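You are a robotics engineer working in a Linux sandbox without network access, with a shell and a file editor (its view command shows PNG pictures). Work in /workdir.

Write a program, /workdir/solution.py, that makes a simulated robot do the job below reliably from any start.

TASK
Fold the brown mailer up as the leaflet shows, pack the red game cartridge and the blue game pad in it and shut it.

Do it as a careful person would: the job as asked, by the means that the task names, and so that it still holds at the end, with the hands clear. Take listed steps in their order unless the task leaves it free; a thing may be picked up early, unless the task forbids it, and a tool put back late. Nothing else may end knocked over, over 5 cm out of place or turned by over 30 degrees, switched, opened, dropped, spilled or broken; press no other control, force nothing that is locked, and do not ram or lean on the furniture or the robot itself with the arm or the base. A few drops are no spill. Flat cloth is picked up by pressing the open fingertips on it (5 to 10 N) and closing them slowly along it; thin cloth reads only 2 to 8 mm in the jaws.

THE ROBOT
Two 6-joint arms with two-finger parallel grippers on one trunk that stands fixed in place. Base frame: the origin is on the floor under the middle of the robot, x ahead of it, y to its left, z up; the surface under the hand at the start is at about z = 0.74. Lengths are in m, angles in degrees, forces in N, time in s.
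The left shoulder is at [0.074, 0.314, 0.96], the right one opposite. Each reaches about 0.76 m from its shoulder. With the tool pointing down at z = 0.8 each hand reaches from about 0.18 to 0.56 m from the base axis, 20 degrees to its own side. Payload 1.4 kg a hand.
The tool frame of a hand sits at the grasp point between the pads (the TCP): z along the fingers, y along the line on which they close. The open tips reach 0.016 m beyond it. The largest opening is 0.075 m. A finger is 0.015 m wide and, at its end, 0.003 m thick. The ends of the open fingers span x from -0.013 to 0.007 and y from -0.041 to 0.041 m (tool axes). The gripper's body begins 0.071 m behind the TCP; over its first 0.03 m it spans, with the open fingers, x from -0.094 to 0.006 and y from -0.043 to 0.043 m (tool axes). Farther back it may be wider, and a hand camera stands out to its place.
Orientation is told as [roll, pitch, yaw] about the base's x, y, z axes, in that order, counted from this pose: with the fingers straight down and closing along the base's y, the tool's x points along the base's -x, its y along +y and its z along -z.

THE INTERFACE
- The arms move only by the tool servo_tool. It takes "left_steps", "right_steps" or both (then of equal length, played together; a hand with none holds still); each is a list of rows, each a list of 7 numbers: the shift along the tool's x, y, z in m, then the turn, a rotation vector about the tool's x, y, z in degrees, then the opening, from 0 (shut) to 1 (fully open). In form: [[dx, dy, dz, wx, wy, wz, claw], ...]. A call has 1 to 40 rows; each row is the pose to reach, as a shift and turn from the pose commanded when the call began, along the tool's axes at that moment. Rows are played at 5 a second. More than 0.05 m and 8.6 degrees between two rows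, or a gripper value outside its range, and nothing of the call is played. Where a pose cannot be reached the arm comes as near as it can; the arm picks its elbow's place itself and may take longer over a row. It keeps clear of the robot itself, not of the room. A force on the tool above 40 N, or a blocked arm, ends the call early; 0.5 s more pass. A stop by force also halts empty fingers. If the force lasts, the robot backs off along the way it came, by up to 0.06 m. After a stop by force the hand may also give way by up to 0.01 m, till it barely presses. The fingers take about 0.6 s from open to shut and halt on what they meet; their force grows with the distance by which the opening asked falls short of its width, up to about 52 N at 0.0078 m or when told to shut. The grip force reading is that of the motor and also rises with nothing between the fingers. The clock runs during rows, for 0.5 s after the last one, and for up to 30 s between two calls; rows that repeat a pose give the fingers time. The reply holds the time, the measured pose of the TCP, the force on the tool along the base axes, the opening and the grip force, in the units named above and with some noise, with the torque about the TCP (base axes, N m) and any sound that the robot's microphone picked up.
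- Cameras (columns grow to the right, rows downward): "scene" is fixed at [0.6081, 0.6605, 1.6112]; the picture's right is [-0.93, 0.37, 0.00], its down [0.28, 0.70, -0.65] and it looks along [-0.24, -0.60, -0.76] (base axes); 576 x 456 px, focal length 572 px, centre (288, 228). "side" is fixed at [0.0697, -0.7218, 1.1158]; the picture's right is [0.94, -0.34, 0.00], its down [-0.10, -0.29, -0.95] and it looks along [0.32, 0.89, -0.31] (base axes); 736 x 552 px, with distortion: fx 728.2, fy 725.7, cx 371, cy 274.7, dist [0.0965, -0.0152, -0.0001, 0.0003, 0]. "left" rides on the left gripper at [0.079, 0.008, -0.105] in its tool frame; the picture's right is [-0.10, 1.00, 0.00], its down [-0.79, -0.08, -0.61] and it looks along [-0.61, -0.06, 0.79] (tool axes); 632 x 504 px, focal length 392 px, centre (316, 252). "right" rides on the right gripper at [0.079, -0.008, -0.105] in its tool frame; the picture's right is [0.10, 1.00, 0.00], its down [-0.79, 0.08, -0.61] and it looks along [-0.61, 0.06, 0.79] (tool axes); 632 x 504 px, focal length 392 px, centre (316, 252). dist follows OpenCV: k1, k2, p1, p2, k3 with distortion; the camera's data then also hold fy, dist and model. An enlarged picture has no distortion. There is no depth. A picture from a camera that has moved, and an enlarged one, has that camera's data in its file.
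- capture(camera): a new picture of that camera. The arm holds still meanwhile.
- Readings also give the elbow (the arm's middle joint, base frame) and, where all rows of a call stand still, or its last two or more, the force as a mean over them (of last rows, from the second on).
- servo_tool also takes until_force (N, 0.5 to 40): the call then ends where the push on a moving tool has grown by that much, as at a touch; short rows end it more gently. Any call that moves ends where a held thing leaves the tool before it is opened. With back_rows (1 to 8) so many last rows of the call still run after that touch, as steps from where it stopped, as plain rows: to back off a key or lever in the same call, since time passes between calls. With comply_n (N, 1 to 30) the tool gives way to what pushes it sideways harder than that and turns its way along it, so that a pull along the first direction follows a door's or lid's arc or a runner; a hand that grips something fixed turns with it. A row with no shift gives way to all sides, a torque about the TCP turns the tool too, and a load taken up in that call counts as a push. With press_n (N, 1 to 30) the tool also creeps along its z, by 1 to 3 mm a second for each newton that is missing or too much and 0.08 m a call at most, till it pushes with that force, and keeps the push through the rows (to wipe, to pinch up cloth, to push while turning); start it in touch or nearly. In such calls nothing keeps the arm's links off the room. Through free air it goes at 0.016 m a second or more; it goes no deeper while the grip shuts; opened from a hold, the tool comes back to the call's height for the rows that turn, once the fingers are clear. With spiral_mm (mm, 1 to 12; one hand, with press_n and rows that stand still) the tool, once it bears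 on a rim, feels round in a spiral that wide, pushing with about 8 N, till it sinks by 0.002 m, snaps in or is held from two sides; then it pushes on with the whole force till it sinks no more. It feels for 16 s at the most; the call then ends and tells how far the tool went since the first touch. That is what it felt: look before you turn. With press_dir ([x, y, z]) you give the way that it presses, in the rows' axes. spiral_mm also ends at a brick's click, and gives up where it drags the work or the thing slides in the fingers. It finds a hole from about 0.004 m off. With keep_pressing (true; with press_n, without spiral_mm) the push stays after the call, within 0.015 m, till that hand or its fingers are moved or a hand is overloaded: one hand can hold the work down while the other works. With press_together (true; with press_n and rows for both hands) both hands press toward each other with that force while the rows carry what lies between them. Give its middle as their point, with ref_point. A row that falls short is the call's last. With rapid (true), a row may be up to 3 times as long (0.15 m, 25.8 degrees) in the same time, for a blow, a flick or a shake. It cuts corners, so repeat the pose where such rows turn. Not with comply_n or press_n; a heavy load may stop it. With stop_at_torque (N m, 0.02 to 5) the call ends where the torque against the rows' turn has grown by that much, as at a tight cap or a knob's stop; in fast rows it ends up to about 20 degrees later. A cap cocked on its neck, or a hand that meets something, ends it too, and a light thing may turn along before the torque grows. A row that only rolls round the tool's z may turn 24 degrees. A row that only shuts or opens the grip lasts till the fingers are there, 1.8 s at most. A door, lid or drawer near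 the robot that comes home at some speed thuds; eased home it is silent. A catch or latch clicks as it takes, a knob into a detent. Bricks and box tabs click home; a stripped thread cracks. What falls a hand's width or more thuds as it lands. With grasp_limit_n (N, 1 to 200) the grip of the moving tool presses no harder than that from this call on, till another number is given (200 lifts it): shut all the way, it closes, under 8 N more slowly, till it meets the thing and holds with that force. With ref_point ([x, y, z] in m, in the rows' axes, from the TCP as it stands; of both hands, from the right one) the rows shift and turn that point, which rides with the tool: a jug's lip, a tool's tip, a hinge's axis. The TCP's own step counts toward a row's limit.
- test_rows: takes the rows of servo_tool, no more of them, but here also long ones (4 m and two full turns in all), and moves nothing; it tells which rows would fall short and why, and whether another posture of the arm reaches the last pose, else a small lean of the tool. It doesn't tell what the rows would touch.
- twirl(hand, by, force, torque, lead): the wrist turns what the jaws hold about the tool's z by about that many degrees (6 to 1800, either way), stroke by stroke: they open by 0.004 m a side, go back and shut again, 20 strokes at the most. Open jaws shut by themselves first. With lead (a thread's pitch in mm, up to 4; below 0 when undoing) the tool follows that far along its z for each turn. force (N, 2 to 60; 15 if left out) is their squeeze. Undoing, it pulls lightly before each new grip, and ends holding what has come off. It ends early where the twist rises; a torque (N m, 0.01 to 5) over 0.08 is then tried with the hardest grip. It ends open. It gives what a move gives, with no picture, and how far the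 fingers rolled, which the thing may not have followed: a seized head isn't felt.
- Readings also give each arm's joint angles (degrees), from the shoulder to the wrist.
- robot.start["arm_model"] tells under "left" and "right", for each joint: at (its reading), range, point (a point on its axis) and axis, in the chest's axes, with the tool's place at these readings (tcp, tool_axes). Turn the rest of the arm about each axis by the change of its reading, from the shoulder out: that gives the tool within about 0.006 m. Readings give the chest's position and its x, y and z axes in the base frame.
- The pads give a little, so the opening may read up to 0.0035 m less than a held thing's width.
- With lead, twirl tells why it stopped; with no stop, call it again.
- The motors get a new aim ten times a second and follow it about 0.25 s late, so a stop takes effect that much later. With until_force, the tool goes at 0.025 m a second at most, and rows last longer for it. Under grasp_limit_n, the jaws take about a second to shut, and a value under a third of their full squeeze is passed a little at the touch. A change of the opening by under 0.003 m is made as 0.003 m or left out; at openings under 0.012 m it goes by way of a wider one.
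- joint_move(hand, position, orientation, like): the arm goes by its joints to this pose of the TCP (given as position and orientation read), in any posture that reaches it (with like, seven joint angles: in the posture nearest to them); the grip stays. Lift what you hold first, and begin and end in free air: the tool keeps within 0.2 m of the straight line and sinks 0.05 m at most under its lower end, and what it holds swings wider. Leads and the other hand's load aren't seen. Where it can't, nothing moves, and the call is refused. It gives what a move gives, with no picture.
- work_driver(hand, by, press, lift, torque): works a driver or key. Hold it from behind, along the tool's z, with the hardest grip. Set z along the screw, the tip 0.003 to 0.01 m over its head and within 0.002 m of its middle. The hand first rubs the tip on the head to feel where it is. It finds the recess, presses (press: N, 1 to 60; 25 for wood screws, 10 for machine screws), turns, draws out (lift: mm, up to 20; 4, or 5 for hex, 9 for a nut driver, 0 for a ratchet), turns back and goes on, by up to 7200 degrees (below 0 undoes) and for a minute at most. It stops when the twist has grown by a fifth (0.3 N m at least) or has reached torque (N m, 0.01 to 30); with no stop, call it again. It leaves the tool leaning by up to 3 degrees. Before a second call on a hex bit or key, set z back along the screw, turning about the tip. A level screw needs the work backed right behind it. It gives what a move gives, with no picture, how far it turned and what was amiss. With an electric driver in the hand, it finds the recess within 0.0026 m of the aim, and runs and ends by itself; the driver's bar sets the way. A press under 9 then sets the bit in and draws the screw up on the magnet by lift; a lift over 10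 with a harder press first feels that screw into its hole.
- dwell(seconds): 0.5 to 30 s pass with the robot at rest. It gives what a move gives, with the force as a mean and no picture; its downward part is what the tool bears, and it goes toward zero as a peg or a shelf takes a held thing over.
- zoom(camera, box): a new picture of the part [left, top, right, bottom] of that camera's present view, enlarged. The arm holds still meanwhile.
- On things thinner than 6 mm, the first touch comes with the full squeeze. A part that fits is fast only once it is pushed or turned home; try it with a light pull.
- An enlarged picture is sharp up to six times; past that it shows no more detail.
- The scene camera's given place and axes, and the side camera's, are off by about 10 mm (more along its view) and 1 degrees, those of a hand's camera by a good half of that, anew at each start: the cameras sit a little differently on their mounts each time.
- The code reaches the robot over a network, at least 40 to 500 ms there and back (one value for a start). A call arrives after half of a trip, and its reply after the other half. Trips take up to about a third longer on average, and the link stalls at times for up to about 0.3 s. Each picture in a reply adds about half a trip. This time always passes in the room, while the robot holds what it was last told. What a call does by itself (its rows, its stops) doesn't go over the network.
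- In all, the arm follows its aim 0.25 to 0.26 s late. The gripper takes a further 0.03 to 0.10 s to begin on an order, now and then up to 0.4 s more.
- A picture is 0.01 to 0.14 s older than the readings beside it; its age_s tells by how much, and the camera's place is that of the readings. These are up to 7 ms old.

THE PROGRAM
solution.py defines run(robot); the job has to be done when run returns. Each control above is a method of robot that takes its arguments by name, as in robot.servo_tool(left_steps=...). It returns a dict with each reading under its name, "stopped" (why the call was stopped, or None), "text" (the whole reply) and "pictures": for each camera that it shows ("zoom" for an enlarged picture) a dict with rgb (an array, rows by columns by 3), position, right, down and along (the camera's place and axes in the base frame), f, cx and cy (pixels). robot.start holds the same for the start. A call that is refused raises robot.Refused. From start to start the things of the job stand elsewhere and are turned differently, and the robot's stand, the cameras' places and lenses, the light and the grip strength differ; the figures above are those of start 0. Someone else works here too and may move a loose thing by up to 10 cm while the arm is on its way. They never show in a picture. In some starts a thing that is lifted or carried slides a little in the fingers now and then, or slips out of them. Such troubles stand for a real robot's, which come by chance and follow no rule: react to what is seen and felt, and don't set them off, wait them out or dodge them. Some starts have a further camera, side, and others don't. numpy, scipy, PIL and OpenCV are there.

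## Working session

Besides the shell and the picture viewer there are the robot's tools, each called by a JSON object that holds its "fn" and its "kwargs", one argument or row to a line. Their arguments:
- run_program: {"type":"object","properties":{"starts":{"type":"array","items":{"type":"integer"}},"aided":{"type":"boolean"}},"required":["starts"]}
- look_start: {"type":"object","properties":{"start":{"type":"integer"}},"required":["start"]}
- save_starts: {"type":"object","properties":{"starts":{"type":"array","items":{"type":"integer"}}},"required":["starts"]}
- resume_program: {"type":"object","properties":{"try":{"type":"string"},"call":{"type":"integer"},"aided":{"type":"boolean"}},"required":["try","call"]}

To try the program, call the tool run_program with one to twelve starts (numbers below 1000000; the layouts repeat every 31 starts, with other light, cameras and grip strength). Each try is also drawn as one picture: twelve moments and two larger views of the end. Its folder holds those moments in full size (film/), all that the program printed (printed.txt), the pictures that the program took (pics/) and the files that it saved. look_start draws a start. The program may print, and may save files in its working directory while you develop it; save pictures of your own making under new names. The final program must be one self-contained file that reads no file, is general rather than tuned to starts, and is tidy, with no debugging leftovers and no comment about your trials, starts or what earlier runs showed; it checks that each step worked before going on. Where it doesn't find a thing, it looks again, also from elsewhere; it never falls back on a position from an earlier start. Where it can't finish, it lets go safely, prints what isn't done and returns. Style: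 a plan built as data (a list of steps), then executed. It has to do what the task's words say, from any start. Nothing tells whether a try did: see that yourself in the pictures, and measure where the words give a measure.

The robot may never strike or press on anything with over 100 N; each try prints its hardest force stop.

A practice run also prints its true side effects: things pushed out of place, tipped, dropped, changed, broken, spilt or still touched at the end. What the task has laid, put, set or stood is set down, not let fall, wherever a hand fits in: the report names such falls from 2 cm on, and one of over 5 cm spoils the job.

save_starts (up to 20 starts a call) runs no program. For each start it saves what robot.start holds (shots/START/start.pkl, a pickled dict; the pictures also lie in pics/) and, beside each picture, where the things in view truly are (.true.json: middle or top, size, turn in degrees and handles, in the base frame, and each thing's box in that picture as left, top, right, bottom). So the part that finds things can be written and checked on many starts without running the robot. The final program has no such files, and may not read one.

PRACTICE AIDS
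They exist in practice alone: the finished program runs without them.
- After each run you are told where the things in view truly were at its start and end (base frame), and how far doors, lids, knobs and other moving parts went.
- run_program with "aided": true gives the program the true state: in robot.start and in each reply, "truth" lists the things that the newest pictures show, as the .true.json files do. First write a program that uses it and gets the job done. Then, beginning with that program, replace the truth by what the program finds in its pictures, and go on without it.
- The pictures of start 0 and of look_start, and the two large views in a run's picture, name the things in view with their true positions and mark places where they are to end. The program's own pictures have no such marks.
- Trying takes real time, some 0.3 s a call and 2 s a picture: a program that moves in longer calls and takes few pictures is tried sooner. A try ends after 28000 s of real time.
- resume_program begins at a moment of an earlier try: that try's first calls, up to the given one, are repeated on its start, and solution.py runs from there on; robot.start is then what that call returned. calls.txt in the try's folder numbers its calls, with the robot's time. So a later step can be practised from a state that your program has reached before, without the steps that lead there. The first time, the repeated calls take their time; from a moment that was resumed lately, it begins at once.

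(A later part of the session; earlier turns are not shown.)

```bash
cd /workdir; cat src/d_belief.py src/e_hands.py
```

```text
from c_see import *

# ---------------------------------------------------------------- what is known of the mailer and the arms

POSE, ANGLES, PLAY = slice(0, 6), slice(6, 22), slice(22, 28)
ARM = {"left": slice(28, 45), "right": slice(45, 62)}
ARM_SPREAD = [1.5, 1.0, 1.0, 2.5, 2.5, 2.5, 2, 2, 2, 0.3, 0.3, 0.6, 0.6, 0.6, 0.15, 0.15, 0.15]
JOINT_SAG = np.array([0, 0.04, 0.12, 0.35, 0.6, 0.6])


def gravity_sag(hand, q):
    """How far the arm's own weight bends each joint beyond its reading."""
    frames = arm_frames(hand, q)
    spots = np.array([f[:3, 3] for f in frames[2:5]] + [place(frames[6], (-30, 0, -80))]) / 1000
    weights = np.outer([10.5, 6.4, 3.9, 6.9], (0, 0, -1))
    return JOINT_SAG * [np.cross(spots - f[:3, 3] / 1000, weights)[max(j - 2, 0) + (j > 1) - (j == 5):].sum(0) @ f[:3, axis]
                        for j, (f, (_, axis)) in enumerate(zip(frames, LINKS))]


class Belief:
    """Mean and covariance of the mailer's pose, its crease angles and the errors of both arms."""

    def __init__(self, mounts):
        self.mounts, self.nudged = mounts, None
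        self.x = np.zeros(62)
        self.cov = np.diag(np.r_[np.zeros(28), ARM_SPREAD, ARM_SPREAD] ** 2)

    def mailer(self, x=None):
        p = (self.x if x is None else x)[POSE]
        return shift(p[0], p[1], TABLE + p[3]) @ spin(2, p[2]) @ spin(0, p[4]) @ spin(1, p[5])

    def angle(self, crease):
        return self.x[ANGLES][CREASES.index(crease)]

    def _base_error(self, hand, x):
        return arm_base(hand) @ motion([*x[ARM[hand]][6:11], 0]) @ inverse(arm_base(hand))

    def true_tool(self, hand, reading):
        q = joints_for(hand, reading)[0]
        return self._tool(hand, q + gravity_sag(hand, q), self.x)

    def _tool(self, hand, q, x):
        return self._base_error(hand, x) @ arm_frames(hand, q + x[ARM[hand]][:6] + x[PLAY])[-1]

    def _camera(self, hand, q, x):
        return self._tool(hand, q, x) @ self.mounts[hand] @ motion(x[ARM[hand]][11:])

    def command_for(self, hand, tool):
        """The reading at which the tool truly has this pose, and the room to the arm's limits there."""
        q = joints_for(hand, inverse(self._base_error(hand, self.x)) @ tool)[0]
        reading = arm_frames(hand, q - gravity_sag(hand, q) - self.x[ARM[hand]][:6])[-1]
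        return reading, min(joints_for(hand, reading)[1], joints_for(hand, tool)[1])

    def loosen(self, index, spread, value=None):
        """Forget what was known of one number."""
        self.cov[index, :] = self.cov[:, index] = 0
        self.cov[index, index] = spread ** 2
        if value is not None:
            self.x[index] = value

    def expect(self, crease, angle, spread):
        self.loosen(ANGLES.start + CREASES.index(crease), spread, angle)

    def jostle(self, distance, angle):
        self.cov[POSE, POSE] += np.diag(np.array([distance, distance, angle, 0, 0, 0]) ** 2)

    def _views(self, hand, q, x):
        """Poses that take each panel from the flat blank into the camera's frame."""
        return inverse(self._camera(hand, q, x)) @ self.mailer(x) @ panel_frames(x[ANGLES])

    def _edges_in_view(self, picture, views, angles, hidden):
        """Numbers of the rim points that show in the picture."""
        g = views[RIM_PANEL]
        eyes = -np.einsum("pij,pi->pj", views[:, :3, :3], views[:, :3, 3])
        toward = unit(eyes[RIM_PANEL] - RIM_POINT)
        face, cut = toward[:, 2] * np.sign(RIM_POINT[:, 2]), (toward * RIM_OUT).sum(1)
        bend = np.abs(np.r_[0, angles])[np.maximum(RIM_PANEL, RIM_BEYOND)]
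        keep = np.where(RIM_BEYOND < 0, (face > 0.05) | (cut > 0.15), (bend > 35) & (RIM_POINT[:, 2] < 0) & (face > 0.05))
        points = np.einsum("nij,nj->ni", g[:, :3, :3], RIM_POINT) + g[:, :3, 3]
        at = pixels(picture, points)
        size = np.array(hidden.shape[::-1])
        keep &= (points[:, 2] > 50) & (at > 6).all(1) & (at < size - 7).all(1)
        keep[keep] = ~hidden[at[keep, 1].astype(int), at[keep, 0].astype(int)]
        chosen = np.flatnonzero(keep)
        clear = np.ones(len(chosen), bool)
        for panel, (view, eye) in enumerate(zip(views, eyes)):
            local = (points[chosen] - view[:3, 3]) @ view[:3, :3]
            for level in (-0.4 * CARD, 0.4 * CARD):
                part = (level - eye[2]) / (local[:, 2] - eye[2] + 1e-9)
                hit = panel_at(eye + part[:, None] * (local - eye)) == panel
                clear &= ~(hit & (part > 0) & (part < 0.995) & (RIM_PANEL[chosen] != panel))
        return chosen[clear], (face > 0.05)[chosen[clear]]

    def worth(self, picture, camera, hidden, wanted):
        """How well a picture from this camera pose would tell the wanted numbers of the state."""
        views = inverse(camera) @ self.mailer() @ panel_frames(self.x[ANGLES])
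        rims = self._edges_in_view(picture, views, self.x[ANGLES], hidden)[0][::3]
        if len(rims) < 20:
            return -np.inf
        if self.nudged is None or (self.nudged[0] != self.x).any():
            self.nudged = self.x.copy(), np.array([self.mailer(x) @ panel_frames(x[ANGLES]) for x in self.x + 0.01 * np.eye(62)[:22]])
        _, _, share, jac = edge_slopes(picture, rims, views, inverse(camera) @ self.nudged[1])
        information = jac.T * (share * np.where(RIM_BEYOND[rims] < 0, 0.02, 0.005)) @ jac
        spread = np.maximum(np.diag(self.cov)[:22], 1e-4)
        spread[wanted] = np.maximum(spread[wanted], 25)
        return -np.log(np.diag(np.linalg.inv(information + np.diag(1 / spread)))[wanted] + 0.3).mean()

    def see(self, picture, hand, reading, hidden):
        """Fit the mailer's edges to a picture of a hand's camera."""
        q = joints_for(hand, reading)[0]
        q = q + gravity_sag(hand, q)
        for index in range(PLAY.start, PLAY.stop):
            self.loosen(index, 0.15, 0.0)
        rgb = cv2.GaussianBlur(picture["rgb"].astype(np.float32), (0, 0), 0.9)
        shade = np.dstack([np.log(rgb.mean(2) + 12), 3 * (rgb[..., 0] - rgb[..., 2]) / (rgb[..., 0] + rgb[..., 2] + 24)])
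        hidden = hidden | robot_mask(rgb)
        values, vectors = np.linalg.eigh(self.cov)
        root = vectors[:, values > 1e-8] * np.sqrt(values[values > 1e-8])
        own = np.r_[0:28, ARM[hand]]
        own = own[np.diag(self.cov)[own] > 1e-8]
        start, z = self.x.copy(), np.zeros(root.shape[1])
        for blur in (10, 6, 3, 1.5, 0, 0, 0):
            x = start + root @ z
            views = self._views(hand, q, x)
            rims, near = self._edges_in_view(picture, views, x[ANGLES], hidden)
            if len(rims) < 20:
                return None
            moved = np.array([self._views(hand, q, x + 0.01 * np.eye(62)[i]) for i in own])
            at, normal, share, jac = edge_slopes(picture, rims, views, moved)
            jac = jac @ root[own]
            reach = 4 if not blur else int(min(7 * blur, 3 * norm(jac).max()) + 4)
            offsets = np.arange(-reach, reach + 0.01, 0.5)
            strength = edge_strength(shade, hidden, at, normal, offsets)
            if blur:
                z = self._scan(z, jac, strength * share[:, None], offsets, blur)
            else:
                z, information, found = self._settle(z, jac, strength, share, offsets)
        self.x = start + root @ z
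        self.cov = root @ np.linalg.solve(information, root.T)
        self.last = dict(at=at, normal=normal, found=found, rims=rims, play=self.x[PLAY].copy(), near=near, views=self._views(hand, q, self.x))
        self.x[PLAY] = 0
        return found.mean()

    @staticmethod
    def _scan(z, jac, strength, offsets, blur):
        """Search along the ways in which the picture can differ most from what is expected."""
        strength = cv2.GaussianBlur(cv2.dilate(strength.astype(np.float32), np.ones((1, 2 * int(blur) + 1))), (0, 1), blur)
        strength -= np.median(strength, axis=1, keepdims=True) * 0.5
        sizes, ways = np.linalg.eigh(jac.T @ jac)
        ways = [way for way in ways.T[::-1][:12] if np.percentile(abs(jac @ way), 98) > 0.4 * blur]
        rows, step = np.arange(len(jac)), np.zeros_like(z)
        for way in ways * 3:
            span = min(3.5, offsets[-1] / np.percentile(abs(jac @ way), 98))
            tried = step + np.linspace(-span, span, 41)[:, None] * way
            index = np.clip(np.round((tried @ jac.T - offsets[0]) * 2), 0, len(offsets) - 1).astype(int)
            step = tried[np.argmax(strength[rows, index].sum(1) - 0.75 * ((z + tried) ** 2).sum(1))]
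        return z + step

    @staticmethod
    def _settle(z, jac, strength, share, offsets):
        """Least squares on the nearest edge to each rim point."""
        inner = strength[:, 1:-1]
        peaks = (inner >= strength[:, :-2]) & (inner > strength[:, 2:])
        best = np.argmax(inner * peaks * np.exp(-(offsets[1:-1] / 2.5) ** 2), axis=1) + 1
        rows = np.arange(len(best))
        before, top, after = (strength[rows, best + k] for k in (-1, 0, 1))
        miss = offsets[best] + 0.25 * np.clip((before - after) / (before - 2 * top + after - 1e-9), -1, 1)
        step = np.zeros_like(z)
        for _ in range(4):
            weight = peaks[rows, best - 1] * (top > 0.2) * top * share / (1 + ((miss - jac @ step) / 1.5) ** 2) ** 2 / 2.5 ** 2
            information = jac.T * weight @ jac + np.eye(len(z))
            step = np.linalg.solve(information, jac.T * weight @ miss - z)
        return z + step, information, (weight > 0) & (abs(miss - jac @ step) < 1.5)


def edge_slopes(picture, rims, views, moved):
    """Rim points in the picture: place, normal, weight, and how far each nudge of the views shifts them across."""
    panel, point = RIM_PANEL[rims], np.c_[RIM_POINT[rims], np.ones(len(rims))]
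    points = np.einsum("nij,nj->ni", views[panel, :3], point)
    at = pixels(picture, points)
    along = pixels(picture, points + np.einsum("nij,nj->ni", views[panel, :3, :3], np.cross(RIM_OUT[rims], (0, 0, 1)))) - at
    normal = unit(along)[:, ::-1] * (1, -1)
    moved = pixels(picture, np.einsum("knij,nj->kni", moved[:, panel, :3], point))
    return at, normal, np.clip(norm(along) / 2, 0.1, 1), ((moved - at) * normal).sum(2).T / 0.01


def robot_mask(rgb):
    """The robot's hands: large, dark and without colour."""
    level = np.percentile(rgb.max(2), 85)
    dark = (rgb.max(2) < 0.42 * level) & (rgb[..., 0] - rgb[..., 2] < 0.2 * rgb[..., 0] + 3)
    dark = cv2.morphologyEx(dark.astype(np.uint8), cv2.MORPH_OPEN, np.ones((9, 9)))
    return cv2.dilate(dark, np.ones((11, 11))) > 0


def edge_strength(shade, hidden, at, normal, offsets):
    """For each point, how clearly (0 to 1) an edge runs along it at each offset across it."""
    spots = at[:, None] + np.r_[offsets[0] - 1, offsets[0] - 0.5, offsets, offsets[-1] + 0.5, offsets[-1] + 1][:, None] * normal[:, None]
    along = (normal[:, ::-1] * (1, -1))[:, None]
    profile = sum(sample(shade, spots + k * along) for k in (-3, -1.5, 0, 1.5, 3)) / 5
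    rise = norm(profile[:, 4:] - profile[:, :-4])
    return rise ** 2 / (rise ** 2 + 0.1 ** 2) * (sample(hidden.astype(np.float32), spots[:, 2:-2]) < 0.5)
from d_belief import *

# ---------------------------------------------------------------- moving the hands

OPEN = 75.0
TIP = 16.0
# A finger in slices: place along the tool's z, how far it reaches along -x, and its thickness.
FINGER = [(14.5, -6, 3), (8, -12, 4), (0, -20, 5.5), (-10, -29, 7), (-22, -40, 12), (-36, -62, 17), (-50, -97, 22)]


STIFFNESS = np.radians([80, 80, 80, 10, 10, 10]) * 1000

# A point of a hand's path: its pose, its opening (None: as before) and the force that its tips are to exert there.
Stop = namedtuple("Stop", "pose grip push", defaults=(None, (0, 0, 0)))


class Trouble(Exception):
    """A step cannot be done."""


def pushing(hand, command, force):
    """The command at which the soft joints hold the tips at this place against a force."""
    q = joints_for(hand, command)[0]
    frames = arm_frames(hand, q)
    tips = place(command, (0, 0, TIP))
    torques = [np.cross(tips - f[:3, 3], force) @ f[:3, axis] for f, (_, axis) in zip(frames, LINKS)]
    return arm_frames(hand, q + torques / STIFFNESS)[-1]


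def _hand_balls():
    finger = [(x, t / 2, z, t / 2) for z, far, t in FINGER
              for x in np.linspace(6 - t / 2, far + t / 2, 2 + int(-far / 16))]
    body = [(x, y, -74, 13) for x in np.linspace(-86, -6, 5) for y in (-31, 0, 31)]
    body += [(-46, 0, z, 31) for z in (-112, -140, -166)]
    body += [(x, 0, -125, 12) for x in (0, 25, 50)] + [(85, 0, -120, 20)]
    return np.array(finger), np.array(body, float)


FINGER_BALLS, BODY_BALLS = _hand_balls()


def robot_balls(hand, tool, opening):
    """Balls (x, y, z, radius) that stand for a hand and its arm."""
    finger = FINGER_BALLS + (0, opening / 2, 0, 0)
    balls = np.vstack([finger, finger * (1, -1, 1, 1), BODY_BALLS])
    balls[:, :3] = place(tool, balls[:, :3])
    frames = arm_frames(hand, joints_for(hand, tool)[0])
    elbow, wrist = place(frames[2], (0, 0, 60)), frames[3][:3, 3]
    arm = [(*spot, 36) for spot in np.linspace(elbow, wrist, 6)] + [(*place(frames[4], (0, 0, z)), 34) for z in (0, 30)]
    return np.vstack([balls, arm])


def _panel_sides():
    sides = np.tile([0, 0, 1e3], (len(PANELS), 16, 1))
    for i, (*_, outline) in enumerate(PANELS.values()):
        hull = cv2.convexHull(np.float32(outline))[:, 0]
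        out = unit(np.roll(hull, -1, 0) - hull)[:, ::-1] * (1, -1)
        sides[i, :len(hull)] = np.c_[out, (out * hull).sum(1)]
    return sides


PANEL_SIDES = _panel_sides()


def panel_gaps(balls, panels):
    """Least distance of balls from each of the panels, which are given by their poses."""
    local = np.einsum("pji,pnj->pni", panels[:, :3, :3], balls[None, :, :3] - panels[:, None, :3, 3])
    beside = (np.einsum("pni,pki->pnk", local[..., :2], PANEL_SIDES[..., :2]) - PANEL_SIDES[:, None, :, 2]).max(2)
    return (np.hypot(np.maximum(beside, 0), local[..., 2]) - balls[:, 3] - CARD / 2).min(1)


def ball_gap(a, b):
    return (norm(a[:, None, :3] - b[None, :, :3]) - a[:, None, 3] - b[None, :, 3]).min()


class Hands:
    """Moves the hands to true poses: the errors that the belief knows of are taken out of each command."""

    def __init__(self, robot, belief):
        self.robot, self.belief, self.reply = robot, belief, robot.start
        self.sent = {hand: read_pose(self.reply, hand) for hand in HANDS}
        self.grip = {hand: min(self.opening(hand), OPEN) for hand in HANDS}

    def opening(self, hand):
        return self.reply[hand + "_opening"] * 1000

    def reading(self, hand):
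        return read_pose(self.reply, hand)

    def pose(self, hand):
        return self.belief.true_tool(hand, self.reading(hand))

    def aim(self, hand):
        return self.belief.true_tool(hand, self.sent[hand])

    def balls(self, hand):
        return robot_balls(hand, self.pose(hand), self.opening(hand))

    def room(self, hand, pose):
        return self.belief.command_for(hand, pose)[1]

    def _rows(self, hand, stops, pace):
        """Commands in short steps through stops, each a pose or a Stop."""
        rows, last, grip = [], self.sent[hand], self.grip[hand]
        for stop in stops:
            pose, opening, push = stop if isinstance(stop, Stop) else Stop(stop)
            opening = grip if opening is None else opening
            command, room = self.belief.command_for(hand, pose)
            command = pushing(hand, command, push)
            if min(room, joints_for(hand, command)[1]) < 0:
                raise Trouble(f"the {hand} hand cannot reach {np.round(pose[:3, 3])}")
            way = twist(inverse(last) @ command)
            count = int(max(norm(way[:3]) / pace, norm(way[3:]) / min(7.5, pace / 2), abs(opening - grip) / (2.5 * pace))) + 1
            rows += [(between(last, command, k / count), grip + (opening - grip) * k / count) for k in range(1, count + 1)]
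            last, grip = command, opening
        return rows

    def move(self, paths, pace=12.0, rest=1, **options):
        """Play paths for one hand or both; pace is in mm a row. Tells whether they ran to their end."""
        rows = {hand: self._rows(hand, stops, pace) for hand, stops in paths.items()}
        count = max(map(len, rows.values())) + rest
        rows = {hand: (r + r[-1:] * count)[:count] for hand, r in rows.items()}
        for first in range(0, count, 40):
            steps = {hand + "_steps": [[*(twist(inverse(self.sent[hand]) @ command) / (1e3, 1e3, 1e3, 1, 1, 1)).tolist(),
                                        float(np.clip(grip / OPEN, 0, 1))] for command, grip in r[first:first + 40]]
                     for hand, r in rows.items()}
            self.reply = self.robot.servo_tool(**steps, **options)
            for hand, r in rows.items():
                self.sent[hand], self.grip[hand] = r[first:first + 40][-1]
            if self.reply["stopped"]:
                print("stopped:", self.reply["stopped"])
                for hand in rows:
                    self.sent[hand] = self.reading(hand)
                return False
        return True

    def go(self, hand, *stops, **options):
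        return self.move({hand: stops}, **options)

    def set_grip(self, hand, opening, **options):
        return self.go(hand, Stop(self.aim(hand), opening), **{"pace": 30, "rest": 3, **options})

    def settle(self, hand, pose, within=1.0, tries=3, most=25.0):
        """Lead the command past the pose until the soft arm has really got there."""
        for _ in range(tries):
            now, aim = self.pose(hand), self.aim(hand)
            if norm(pose[:3, 3] - now[:3, 3]) < within and norm(twist(inverse(now) @ pose)[3:]) < within:
                return
            lead = aim[:3, 3] - now[:3, 3]
            aim[:3, :3] = pose[:3, :3] @ now[:3, :3].T @ aim[:3, :3]
            aim[:3, 3] = pose[:3, 3] + lead * min(1, most / (norm(lead) + 1e-6))
            self.go(hand, aim)

    def snap(self, camera):
        return self.robot.capture(camera=camera)["pictures"][camera]
```

```bash
cd /workdir; cat src/f_job.py dev/xp.py dev/x1.py dev/x2.py dev/x4.py dev/mk.py
```

```text
from e_hands import *

# ---------------------------------------------------------------- the job

ALONG_PANEL = np.array([[0, 0, -1, 0], [1, 0, 0, 0], [0, -1, 0, 0], [0, 0, 0, 1.0]])


def upright(spot, yaw=0.0, lean=0.0, toward=0.0):
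    """Tool with its tips at a spot, fingers down, its body leaning toward a compass direction."""
    return shift(*spot) @ spin(2, toward) @ spin(1, lean) @ spin(2, yaw - toward) @ DOWN @ shift(z=-TIP)


def beside(crease, x, z, slope, camera, pitch=0.0, opening=0.0):
    """Tool with its outer fingertip at (x, z) of a crease's frame and its fingers rising from there at a slope.

    The camera is on the +y or -y side of that frame, and pitch leans the hand toward the camera."""
    return (crease @ shift(x, 0, z) @ spin(1, -slope) @ ALONG_PANEL @ spin(2, 90 - 90 * camera)
            @ spin(1, -pitch) @ shift(0, -camera * opening / 2, -TIP))


def polar(radius, angle, outside=0.0):
    """A point of a panel that is folded by an angle, or that far outside of it, in the crease's frame."""
    return radius * cos(angle) + outside * sin(angle), radius * sin(angle) - outside * cos(angle)


class Job:
    def __init__(self, robot):
        self.robot = robot
        start = robot.start
        self.belief = Belief({hand: fit_mount(start["pictures"][hand], hand, start[hand + "_opening"] * 1000)[0]
                              for hand in HANDS})
        self.hands = Hands(robot, self.belief)

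    # ------------------------------------------------------------ places

    def panels(self, **changed):
        angles = [changed.get(crease, self.belief.angle(crease)) for crease in CREASES]
        return self.belief.mailer() @ panel_frames(angles)

    def crease(self, name, along=0.0, **changed):
        """Frame on a crease: x out along the unfolded panel, z to the inside; along is a place on the flat blank."""
        parent, (x, y), axis, _ = PANELS[name]
        origin = (along, y) if axis[0] else (x, along)
        return self.panels(**changed)[PANEL[parent]] @ shift(*origin) @ spin(2, atan2(axis[0], -axis[1]))

    def spot(self, x, y, z=0.0):
        return place(self.belief.mailer(), (x, y, z))

    def heading(self):
        return self.belief.x[2]

    @staticmethod
    def near_side(crease):
        """Which side of a crease's frame is toward the robot."""
        return -np.sign(crease[0, 1])

    def gap(self, hand, pose, opening, other=None, panels=None):
        """How far a hand at this pose keeps from the table, the mailer and the other arm."""
        balls = robot_balls(hand, pose, opening)
        other = self.hands.balls(OTHER[hand]) if other is None else other
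        return min((balls[:, 2] - balls[:, 3]).min() - TABLE, ball_gap(balls, other) - 10,
                   panel_gaps(balls, self.panels() if panels is None else panels).min())

    # ------------------------------------------------------------ travelling

    def travel(self, hand, goal, opening=None):
        """Through free air to a pose, by the shortest of several ways that keeps clear."""
        start = self.hands.aim(hand)
        opening = self.hands.grip[hand] if opening is None else opening
        other, panels = self.hands.balls(OTHER[hand]), self.panels()
        ends = [self.gap(hand, start, self.hands.opening(hand), other, panels), self.gap(hand, goal, opening, other, panels)]
        ways = []
        for back, up, out in ((0, 0, 0), (40, 0, 0), (20, 40, 0), (60, 60, 0), (40, 120, 0), (60, 40, 100), (60, 120, 140), (40, 200, 0)):
            via = [shift(0, out * SIDE[hand], up) @ pose @ shift(z=-back) for pose in (start, goal)]
            corners = [start, start @ shift(z=-back), *via, goal @ shift(z=-back), goal]
            path = [pose for a, b in zip(corners, corners[1:]) for pose in self._leg(hand, a, b)] or [goal]
            if min(self.hands.room(hand, pose) for pose in path) < 0.5:
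                continue
            grips = np.interp(np.arange(1, len(path) + 1) / len(path), (0.2, 0.8), (self.hands.grip[hand], opening))
            spare = min(self.gap(hand, pose, grip, other, panels)
                        - min(20, *(gap + 0.25 * norm(pose[:3, 3] - end[:3, 3]) for gap, end in zip(ends, (start, goal))))
                        for pose, grip in zip(path, grips))
            ways.append((spare, list(map(Stop, path, grips))))
            if spare > -2:
                break
        spare, path = max(ways, key=lambda way: way[0], default=(-99, None))
        if spare < -12:
            raise Trouble(f"no free way for the {hand} hand")
        self.hands.go(hand, *path, pace=35)

    @staticmethod
    def _leg(hand, a, b):
        """Poses from a to b: the tips on a straight line, the hand turning as its joints would."""
        (qa, _), (qb, _) = joints_for(hand, a), joints_for(hand, b)
        count = int(np.ceil(max(norm(b[:3, 3] - a[:3, 3]) / 25, norm(twist(inverse(a) @ b)[3:]) / 6) - 1e-3))
        poses = []
        for part in np.arange(1, count + 1) / max(count, 1):
            pose = arm_frames(hand, qa + (qb - qa) * part)[-1]
            pose[:3, 3] = a[:3, 3] + (b[:3, 3] - a[:3, 3]) * part
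            poses.append(pose)
        return poses[:-1] + [b] * (count > 0)

    def stand_by(self, hand):
        self.travel(hand, upright((300, 330 * SIDE[hand], TABLE + 170)))

    # ------------------------------------------------------------ looking

    def camera(self, hand, pose=None):
        return (self.hands.pose(hand) if pose is None else pose) @ self.belief.mounts[hand]

    def glance(self, hand):
        """Take a picture from where the hand is and fit the mailer to it."""
        picture = self.hands.snap(hand)
        hidden = ball_mask(picture, self.camera(hand), self.hands.balls(OTHER[hand]), 8)
        return self.belief.see(picture, hand, self.hands.reading(hand), hidden)

    def viewpoints(self, hand, target, distances=(220, 280)):
        """Poses of the tool from which its camera has a target in the free, upper part of its picture."""
        toward_base = atan2(*(arm_base(hand)[:3, 3] - target)[1::-1])
        to_tool = spin(0, -13) @ inverse(self.belief.mounts[hand])
        for distance in distances:
            for rise, count in ((80, 6), (60, 10), (42, 12), (25, 12)):
                for bearing in toward_base + np.arange(count) * 360 / count:
                    for roll in (0, 50, -50):
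                        pose = (shift(*target) @ spin(2, bearing) @ spin(1, -rise) @ shift(distance) @ spin(1, -90)
                                @ spin(2, -90 + roll) @ to_tool)
                        if self.hands.room(hand, pose) > 6:
                            yield pose

    def look(self, hand, *creases, unlike=()):
        """Look at the mailer from where its place and the named creases show best."""
        wanted = [0, 1, 2] * (not creases) + [ANGLES.start + CREASES.index(crease) for crease in creases]
        panels, other = self.panels(), self.hands.balls(OTHER[hand])
        target = np.mean([place(panels[PANEL[name]], (*np.mean(PANELS[name][3], 0), 0)) for name in creases or ["base"]], 0)
        lens, now, best = self.robot.start["pictures"][hand], self.hands.aim(hand), []
        own = ball_mask(lens, self.camera(hand, now), robot_balls(hand, now, OPEN)[:2 * len(FINGER_BALLS) + 15], 5)
        for pose in self.viewpoints(hand, target):
            camera = self.camera(hand, pose)
            if self.gap(hand, pose, OPEN, other, panels) > 25 and all(norm(camera[:3, 3] - spot) > 90 for spot in unlike):
                effort = norm(joints_for(hand, pose)[0] - joints_for(hand, now)[0]) / 500
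                best.append((self.belief.worth(lens, camera, own | ball_mask(lens, camera, other, 8), wanted) - effort, pose))
        if not best:
            raise Trouble("no place to look from")
        pose = max(best, key=lambda view: view[0])[1]
        self.travel(hand, pose, OPEN)
        return self.glance(hand)
from f_job import *
import pickle, os, time, json
np.set_printoptions(precision=1, suppress=True, linewidth=200)
TN={'front wall':'front','back wall':'back','tuck flap':'flap','left lid wing':'left wing','right lid wing':'right wing'}
def short(n): return ''.join(w[0].upper() if w in('left','right') else w[:3] for w in n.split())
class Spy:
    def __init__(s,robot,n=0):
        s.r=robot; s.start=robot.start; s.Refused=robot.Refused; s.n=n; s.ang={}; s.things={}; s.note(robot.start)
    def note(s,r):
        s.fresh=set()
        for t in r.get('truth',[]):
            if 'now' in t: k=TN.get(t['name'][13:],t['name'][13:]); s.ang[k]=t['now']; s.fresh.add(k)
            else: s.things[t['name']]=t
        snd=[l for l in r.get('text','').split('\n') if 'sound' in l or 'heard' in l]
        if snd: print('   SOUND',s.n,snd)
    def __getattr__(s,k):
        f=getattr(s.r,k)
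        def g(*a,**kw):
            r=f(*a,**kw); s.n+=1; s.note(r); return r
        return g
def dev_job(robot,src=None,call=None):
    spy=Spy(robot,call or 0)
    if src:
        ck=pickle.load(open(f'/workdir/runs/{src}/ck{call}.pkl','rb'))
        spy.start=dict(robot.start); spy.start['pictures']=ck['pictures']
        j=Job.__new__(Job); j.__dict__.update(ck['job']); j.robot=spy; j.belief=Belief(ck['mounts']); j.belief.x,j.belief.cov=ck['x'],ck['cov']
        j.hands=Hands(spy,j.belief); j.hands.sent,j.hands.grip=ck['sent'],ck['grip']; spy.ang={**ck['ang'],**spy.ang}; spy.things={**ck['things'],**spy.things}
    else: j=Job(spy)
    see=j.belief.see
    def logged(picture,hand,reading,hidden,*a,**kw):
        b=j.belief; x0,c0=b.x.copy(),b.cov.copy(); q=see(picture,hand,reading,hidden,*a,**kw)
        pickle.dump(dict(picture=picture,hand=hand,reading=reading,hidden=np.packbits(hidden),x=x0,cov=c0,mounts=b.mounts,ang=dict(spy.ang),fresh=spy.fresh,things=spy.things,x1=b.x.copy()),open(f'see{spy.n:03d}.pkl','wb'))
        sd=np.sqrt(np.diag(b.cov))
        print(f'  see#{spy.n}',hand,'q',q and round(q,2),'pose',b.x[:3],'d',b.x[:3]-x0[:3],' '.join(f'{short(c)} {x0[6+i]:.0f}>{b.x[6+i]:.1f}~{sd[6+i]:.1f}({spy.ang.get(c)}{"" if c in spy.fresh else "?"})' for i,c in enumerate(CREASES) if c0[6+i,6+i]>4 or abs(b.x[6+i]-spy.ang.get(c,0))>3))
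        return q
    j.belief.see=logged
    return j
def ck(j,tag=''):
    j.hands.move({'left':[j.hands.aim('left')]},rest=0)
    s=j.robot
    pickle.dump(dict(job={k:v for k,v in j.__dict__.items() if k not in('robot','belief','hands') and not callable(v)},pictures={h:s.start['pictures'][h] for h in HANDS},mounts=j.belief.mounts,x=j.belief.x,cov=j.belief.cov,sent=j.hands.sent,grip=j.hands.grip,ang=s.ang,things=s.things),open(f'ck{s.n}.pkl','wb'))
    print(f'== ck {s.n} {tag} t={j.hands.reply["time_s"]}',tr(j))
def tr(j):
    s=j.robot; t=s.things.get('brown mailer')
    return f'{t and t["centre"]} {t and t["yaw"]} {t and t["tilt"]} '+' '.join(f'{short(k)} {v}{"" if k in s.fresh else "?"}' for k,v in s.ang.items() if abs(v)>0.4)
def show(j,h,tag='',K=None,pt=(0,0,TIP)):
    K=j.belief.mailer() if K is None else K; P=inverse(K)@j.hands.pose(h); A=inverse(K)@j.hands.aim(h)
    print(f'  {tag} #{j.robot.n} {h} tip',place(P,pt),'lead',place(A,pt)-place(P,pt),'F',np.array(j.hands.reply[h+'_contact_force'])@K[:3,:3],'op',round(j.hands.opening(h),1),'|',tr(j))
def seed(j):
    t=j.robot.things['brown mailer']
    for i,(v,s) in enumerate(zip([t['centre'][0]*1000,t['centre'][1]*1000,t['yaw']],(3,3,1))): j.belief.loosen(i,s,v)
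def sync(j,*names):
    for c in names or CREASES:
        if c in j.robot.fresh: j.belief.expect(c,j.robot.ang[c],0.3)
def stiff(j,h):
    H=j.hands; q=joints_for(h,H.reading(h))[0]; qs=joints_for(h,H.sent[h])[0]; Fr=arm_frames(h,q)
    F=np.array(H.reply[h+'_contact_force']); Tq=np.array(H.reply[h+'_ft_torque'])
    tau=np.array([(np.cross((Fr[6][:3,3]-f[:3,3])/1000,F)+Tq)@f[:3,a] for f,(_,a) in zip(Fr,LINKS)])
    print('    dq',(q-qs).round(2).tolist(),'tau',tau.round(2).tolist(),'k',(tau/np.radians(q-qs)).round(0).tolist())
def force(j,h):
    H=j.hands; q=joints_for(h,H.reading(h))[0]; qs=joints_for(h,H.sent[h])[0]; Fr=arm_frames(h,q); p=place(Fr[6],(0,0,TIP))
    J=np.array([np.cross(f[:3,a],p-f[:3,3]) for f,(_,a) in zip(Fr,LINKS)]); w=1/np.array([4,4,4,1,1,1.])
    return np.linalg.lstsq(J*w[:,None],(qs-q)*STIFFNESS*w,rcond=None)[0]
from xp import *
def drag(j,x,y,yaw):
    H=j.hands; B0=j.belief.mailer(); turn=wrap(yaw-j.heading()); p0=j.belief.x[:3].copy()
    loc={h:place(inverse(B0),B0[:3,3]+place(spin(2,-turn/2),(0,85*SIDE[h],0))) for h in HANDS}
    def tool(h,f,z): return upright(place(shift(p0[0]+(x-p0[0])*f,p0[1]+(y-p0[1])*f,TABLE+z)@spin(2,p0[2]+turn*f),loc[h]),0,28,110*SIDE[h])
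    for h in HANDS: j.travel(h,tool(h,0,25),0)
    H.move({h:[tool(h,0,6),tool(h,0,-9)] for h in HANDS},pace=6)
    for h in HANDS: show(j,h,'pressed')
    H.move({h:[tool(h,f,-9) for f in np.linspace(0,1,8)] for h in HANDS},pace=8)
    for h in HANDS: show(j,h,'dragged',shift(x,y,TABLE)@spin(2,yaw))
    print(loc)
    now={h:H.pose(h) for h in HANDS}
    H.move({h:[now[h],shift(z=40)@now[h]] for h in HANDS})
    j.belief.x[:3]=x,y,p0[2]+turn; j.belief.jostle(12,5)
def run(robot):
    j=dev_job(robot); seed(j)
    for h in HANDS: j.stand_by(h)
    for h in HANDS:
        j.look(h); j.look(h,unlike=[j.camera(h)[:3,3]]); j.stand_by(h)
    ck(j,'calibrated')
    drag(j,360,0,0)
    j.stand_by('right'); j.look('left'); ck(j,'dragged')
from xp import *
def press_on(j,h,x,y,toward,lean=35,opening=60,force=18):
    pose=lambda z: upright(j.spot(x,y,CARD+z),j.heading()+toward+180,lean,j.heading()+toward)@shift(-6,0,0)
    j.travel(h,pose(20),opening); j.hands.go(h,pose(4),Stop(pose(0),None,(0,0,-force)),pace=8); show(j,h,'hold')
    j.holding=(h,pose(0),force)
def let_go(j):
    h,pose,_=j.holding; j.hands.go(h,pose,shift(z=30)@pose); j.holding=None
def pry(j,h,name,reach,along,to=60,P=10,op=30,slope=76,lift=2.5,first=True):
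    K=j.crease(name,along); c=j.near_side(K); H=j.hands
    T=lambda x,z,s=slope: beside(K,x,z,s,c,0,op); pt=(0,c*op/2,TIP)
    j.travel(h,T(reach+9,15),op); H.settle(h,T(reach+9,15))
    W=lambda x,z: K[:3,:3]@(x,0,z); g,gp,gf=j.holding
    H.go(h,T(reach+6,3),Stop(T(reach+6,-1),None,W(0,-2)),Stop(T(reach,-1),None,W(-2,-2)),pace=5); show(j,h,'touch',K,pt)
    H.move({h:[Stop(T(reach,-1),None,W(-P,-1))],g:[Stop(gp,None,W(P*0.7,-gf))]},pace=8); show(j,h,'pushed',K,pt); show(j,g,'holder')
    for seg in ((5,15,25),(35,45),(60,)):
        H.go(h,*[Stop(T(*polar(reach,a,1),max(slope,a+15)),None,W(*polar(-P,a,-lift*min(1,a/17)))) for a in seg],pace=6,rest=0); a=seg[-1]; show(j,h,f'a{a}',K,pt)
    H.move({h:[T(*polar(reach+3,a-17),max(slope,a+15)),T(*polar(reach+30,a-17),max(slope,a+15))],g:[Stop(gp,None,W(0,-gf))]},pace=8); show(j,h,'off',K,pt)
    j.belief.expect(name,a-20,20); j.belief.jostle(2,1)
def run(robot):
    j=dev_job(robot,'013_start3',22)
    press_on(j,'left',0,25,90); ck(j,'held')
    pry(j,'right','front',58,-35)
    j.look('right','front'); ck(j,'pried')
from xp import *
def run(robot):
    j=dev_job(robot,'016_start3',25); H=j.hands; h='right'; reach=55.5; op=30; g,gp,gf=j.holding
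    K=j.crease('front',-35); c=j.near_side(K); W=lambda x,z: K[:3,:3]@(x,0,z); pt=(0,c*op/2,TIP)
    def st():
        p=place(inverse(K)@H.pose(h),pt); F=force(j,h)@K[:3,:3]
        return f'[{p[0]:.1f} {p[2]:.1f} F{F[0]:.1f},{F[2]:.1f} a={j.robot.ang["front"]}]'
    first=True
    for tilt,P,dn in ((22,5,3),(22,7,3),(8,7,3),(22,10,5),(8,10,5),(15,14,6)):
        T=lambda x,z: beside(K,x,z,90-tilt,c,0,op)
        if first: j.travel(h,T(reach+12,15),op); j.hands.snap('scene'); first=False
        H.go(h,T(reach+12,12),T(reach+8,3),Stop(T(reach+8,-1),None,W(0,-2)),Stop(T(reach,-1),None,W(-2,-dn)),pace=6)
        H.move({h:[Stop(T(reach,-1),None,W(-P,-dn))],g:[Stop(gp,None,W(P*0.7,-gf))]},pace=6); o=[st()]
        for a in (1,4,7,10,13,16):
            H.go(h,Stop(T(*polar(reach,a,1)),None,W(*polar(-P,a,-.25*a))),pace=4,rest=0); o.append(st())
            if a>5 and j.robot.ang['front']<2: break
        H.move({h:[T(reach+12,12)],g:[Stop(gp,None,W(0,-gf))]},pace=10,rest=0)
        print(tilt,P,*o,j.robot.ang['front'])
#!/usr/bin/env python3
"""mk.py [extra dev files]: src/*.py + extras -> solution.py"""
import sys,glob,re,py_compile
parts=sorted(glob.glob('/workdir/src/[a-y]_*.py'))+(['/workdir/dev/'+f for f in sys.argv[1:]] if sys.argv[1:] else glob.glob('/workdir/src/z_*.py'))
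out='\n\n'.join(re.sub(r'^from ([a-z]_\w+|xp) import \*\n+','',open(f).read(),flags=re.M) for f in parts)
open('/workdir/solution.py','w').write(out); py_compile.compile('/workdir/solution.py',doraise=True); print(len(out.splitlines()),'lines')
```

View /workdir/start0/pics/000_scene.png

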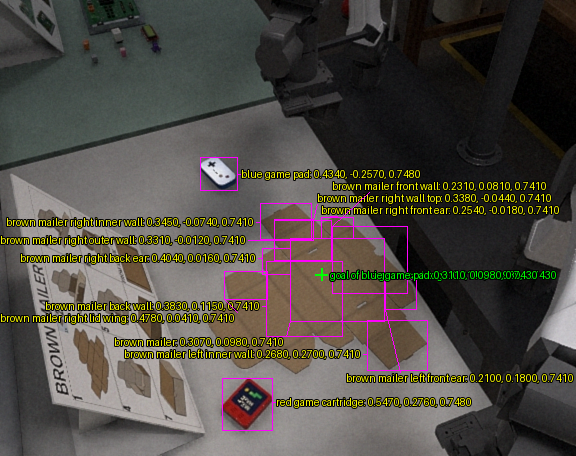

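```bash
cd /workdir; ls pics runs/018_start3 runs/018_start3/* | head -80; cat dev/ov.py dev/dbg.py dev/mont.py; cat shots/3/pics/*scene*.true.json | head -c 3500
```

```text
runs/018_start3/calls.txt
runs/018_start3/film.png
runs/018_start3/printed.txt
runs/018_start3/solution.py

pics:
c22.png
c56.png
c9.png
f.png
leaf.png
m.png
m_scene0.png
m_scene1.png

runs/018_start3:
calls.txt
film
film.png
pics
printed.txt
solution.py

runs/018_start3/film:
00_66s.png
01_74s.png
02_83s.png
03_90s.png
04_101s.png
05_106s.png
06_121s.png
07_128s.png
08_145s.png
09_153s.png
10_171s.png
11_179s.png

runs/018_start3/pics:
039_scene.json
039_scene.png
"""ov.py run [calls]: re-fit logged looks and draw overlays"""
from dbg import *
import glob
def refit(f):
    d=pickle.load(open(f,'rb')); b=Belief(d['mounts']); b.x,b.cov=d['x'].copy(),d['cov'].copy()
    hid=np.unpackbits(d['hidden']).reshape(504,632)>0
    q=b.see(d['picture'],d['hand'],d['reading'],hid); return d,b,q
if __name__=='__main__':
    fs=sorted(glob.glob(f'/workdir/runs/{sys.argv[1]}*/see*.pkl')); 
    if sys.argv[2:]: fs=[f for f in fs if str(int(f[-7:-4])) in sys.argv[2:]]
    ims=[]
    for f in fs:
        d,b,q=refit(f); im=overlay(d['picture'],b.last) if q else d['picture']['rgb'].copy()
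        cv2.putText(im,f[-7:-4],(5,20),0,.7,(255,255,0),2); ims.append(im)
        print(f[-7:-4],q and round(q,2),' '.join(f'{c} {d["x"][6+i]:.0f}>{b.x[6+i]:.1f}({d["ang"].get(c)})' for i,c in enumerate(CREASES) if d['cov'][6+i,6+i]>4))
    grid(ims,min(3,len(ims)),w=632 if len(ims)<5 else 520)
import sys,time,pickle; sys.path[:0]=['/workdir/src']
from d_belief import *
from PIL import Image
np.set_printoptions(precision=2,suppress=True,linewidth=170)
def overlay(p,L,sc=1):
    im=cv2.resize(p['rgb'],None,fx=sc,fy=sc,interpolation=cv2.INTER_CUBIC)
    g=L['views'][RIM_PANEL[L['rims']]]; at=pixels(p,np.einsum('nij,nj->ni',g[:,:3,:3],RIM_POINT[L['rims']])+g[:,:3,3])
    for u,f in zip(at,L['found']): cv2.circle(im,tuple(int(x) for x in ((u+0.5)*sc-0.5)*16),16,(0,255,0) if f else (255,0,0),-1,cv2.LINE_AA,4)
    return im
def grid(ims,cols,name='/workdir/pics/m.png',w=None):
    if w: ims=[cv2.resize(i,(w,w*i.shape[0]//i.shape[1]),interpolation=cv2.INTER_AREA) for i in ims]
    ims=list(ims)+[ims[0]*0]*(-len(ims)%cols)
    Image.fromarray(np.vstack([np.hstack(ims[i:i+cols]) for i in range(0,len(ims),cols)])).save(name)
def truth(r,n):
    for t in r.get('truth',[]):
        if t['name']==n: return t
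def start_belief(st,sp=(8,2)):
    b=Belief({h:fit_mount(st['pictures'][h],h,st[h+'_opening']*1000)[0] for h in HANDS})
    t=truth(st,'brown mailer')
    for i,(v,s) in enumerate(zip([t['centre'][0]*1000,t['centre'][1]*1000,t['yaw']],(sp[0],sp[0],sp[1]))): b.loosen(i,s,v)
    return b
import sys,glob
from PIL import Image, ImageDraw
def mont(files,out,cols=3,W=480,crop=None):
    ims=[Image.open(f).convert('RGB') for f in files]
    if crop: ims=[im.crop(crop) for im in ims]
    H=max(int(W*im.height/im.width) for im in ims)
    M=Image.new('RGB',(W*cols,H*((len(ims)+cols-1)//cols)))
    for i,(im,f) in enumerate(zip(ims,files)):
        t=im.resize((W,int(W*im.height/im.width)),Image.LANCZOS); ImageDraw.Draw(t).text((3,3),f.split('/')[-1][:-4],fill=(255,255,0))
        M.paste(t,((i%cols)*W,(i//cols)*H))
    M.save(out)
if __name__=='__main__':
    mont(sys.argv[3:],'/workdir/pics/m.png',int(sys.argv[1]),int(sys.argv[2]))
{"time_s": 0.0, "things": [{"name": "brown mailer", "centre": [0.354, 0.161, 0.741], "size": [0.166, 0.098, 0.003], "yaw": 25.0, "tilt": 0, "foot_top_z": [0.74, 0.743], "box": [301, 238, 386, 331]}, {"name": "red game cartridge", "centre": [0.491, 0.365, 0.748], "size": [0.054, 0.066, 0.016], "yaw": 108.0, "tilt": 0, "foot_top_z": [0.74, 0.756], "box": [342, 390, 391, 445]}, {"name": "brown mailer inside", "top": [0.352, 0.164, 0.743], "size": [0.122, 0.071], "yaw": 25.0}, {"name": "blue game pad", "centre": [0.388, -0.234, 0.748], "size": [0.048, 0.092, 0.016], "yaw": -28.0, "tilt": 0, "foot_top_z": [0.74, 0.756], "box": [198, 144, 223, 181]}, {"name": "brown mailer left front ear", "centre": [0.294, 0.049, 0.741], "handles": [[0.279, 0.045, 0.741]], "moves": "turns", "axis": [-0.42, 0.91, 0.0], "pivot": [0.315, 0.055, 0.741], "now": -0.0, "shut_open":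 [90.0, 0.0], "box": [312, 215, 344, 239]}, {"name": "brown mailer left inner wall", "centre": [0.194, 0.086, 0.741], "handles": [[0.175, 0.078, 0.741]], "moves": "turns", "axis": [-0.42, 0.91, 0.0], "pivot": [0.22, 0.098, 0.741], "now": -0.0, "shut_open": [90.0, 0.0], "box": [352, 197, 400, 232]}, {"name": "brown mailer left wall top", "centre": [0.223, 0.1, 0.741], "moves": "turns", "axis": [-0.42, 0.91, 0.0], "pivot": [0.226, 0.101, 0.741], "now": -0.0, "shut_open": [90.0, 0.0], "box": [351, 215, 396, 234]}, {"name": "brown mailer left outer wall", "centre": [0.252, 0.113, 0.741], "moves": "turns", "axis": [-0.42, 0.91, 0.0], "pivot": [0.279, 0.126, 0.741], "now": -0.0, "shut_open": [90.0, 0.0], "box": [338, 216, 397, 258]}, {"name": "brown mailer front wall", "centre": [0.387, 0.09, 0.741], "moves": "turns", "axis": [-0.91, -0.42, 0.0], "pivot": [0.375, 0.116, 0.741], "now": 0.0, "shut_open": [90.0, 0.0], "box": [273, 228, 338, 306]}, {"name": "brown mailer back wall", "centre": [0.321, 0.231, 0.741], "moves": "turns", "axis": [0.91, 0.42, 0.0], "pivot": [0.333, 0.205, 0.741], "now": -0.0, "shut_open": [90.0, 0.0], "box": [352, 259, 414, 344]}, {"name": "brown mailer lid", "centre": [0.289, 0.301, 0.741], "moves": "turns", "axis": [0.91, 0.42, 0.0], "pivot": [0.309, 0.258, 0.741], "now": -0.0, "shut_open": [90.0, 0.0], "box": [385, 274, 462, 364]}, {"name": "brown mailer left lid wing", "centre": [0.205, 0.262, 0.741], "handles": [[0.183, 0.262, 0.741]], "moves": "turns", "axis": [-0.42, 0.91, 0.0], "pivot": [0.225, 0.269, 0.741], "now": 0.0, "shut_open": [90.0, 0.0], "box": [414, 263, 458, 293]}, {"name": "brown mailer left back ear", "centre": [0.23, 0.187, 0.741], "handles": [[0.217, 0.177, 0.741]], "moves": "turns", "axis": [-0.42, 0.91, 0.0], "pivot": [0.248, 0.198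, 0.741], "now": 0.0, "shut_open": [90.0, 0.0], "box": [386, 243, 415, 270]}, {"name": "brown mailer right lid wing", "centre": [0.374, 0.34, 0.741], "handles": [[0.388, 0.357, 0.741]], "moves": "turns", "axis": [0.42, -0.91, 0.0], "pivot": [0.355, 0.329, 0.741], "now": 0.0, "shut_open": [90.0, 0.0], "box": [385, 340, 433, 383]}, {"name": "brown mailer right back ear", "centre": [0.414, 0.273, 0.741], "handles": [[0.43, 0.276, 0.741]], "moves": "turns", "axis": [0.42, -0.91, 0.0], "pivot": [0.393, 0.266, 0.741], "now": 0.0, "shut_open": [90.0, 0.0], "box": [345, 330, 382, 361]}, {"name": "brown mailer tuck flap", "centre": [0.259, 0.367, 0.741], "handles": [[0.251, 0.383, 0.741]], "moves": "turns", "axis": [0.91, 0.42, 0.0], "pivot": [0.269, 0.343, 0.741], "now": -0.0, "shut_open": [90.0, 0.0], "box": [438, 297, 486, 37
```

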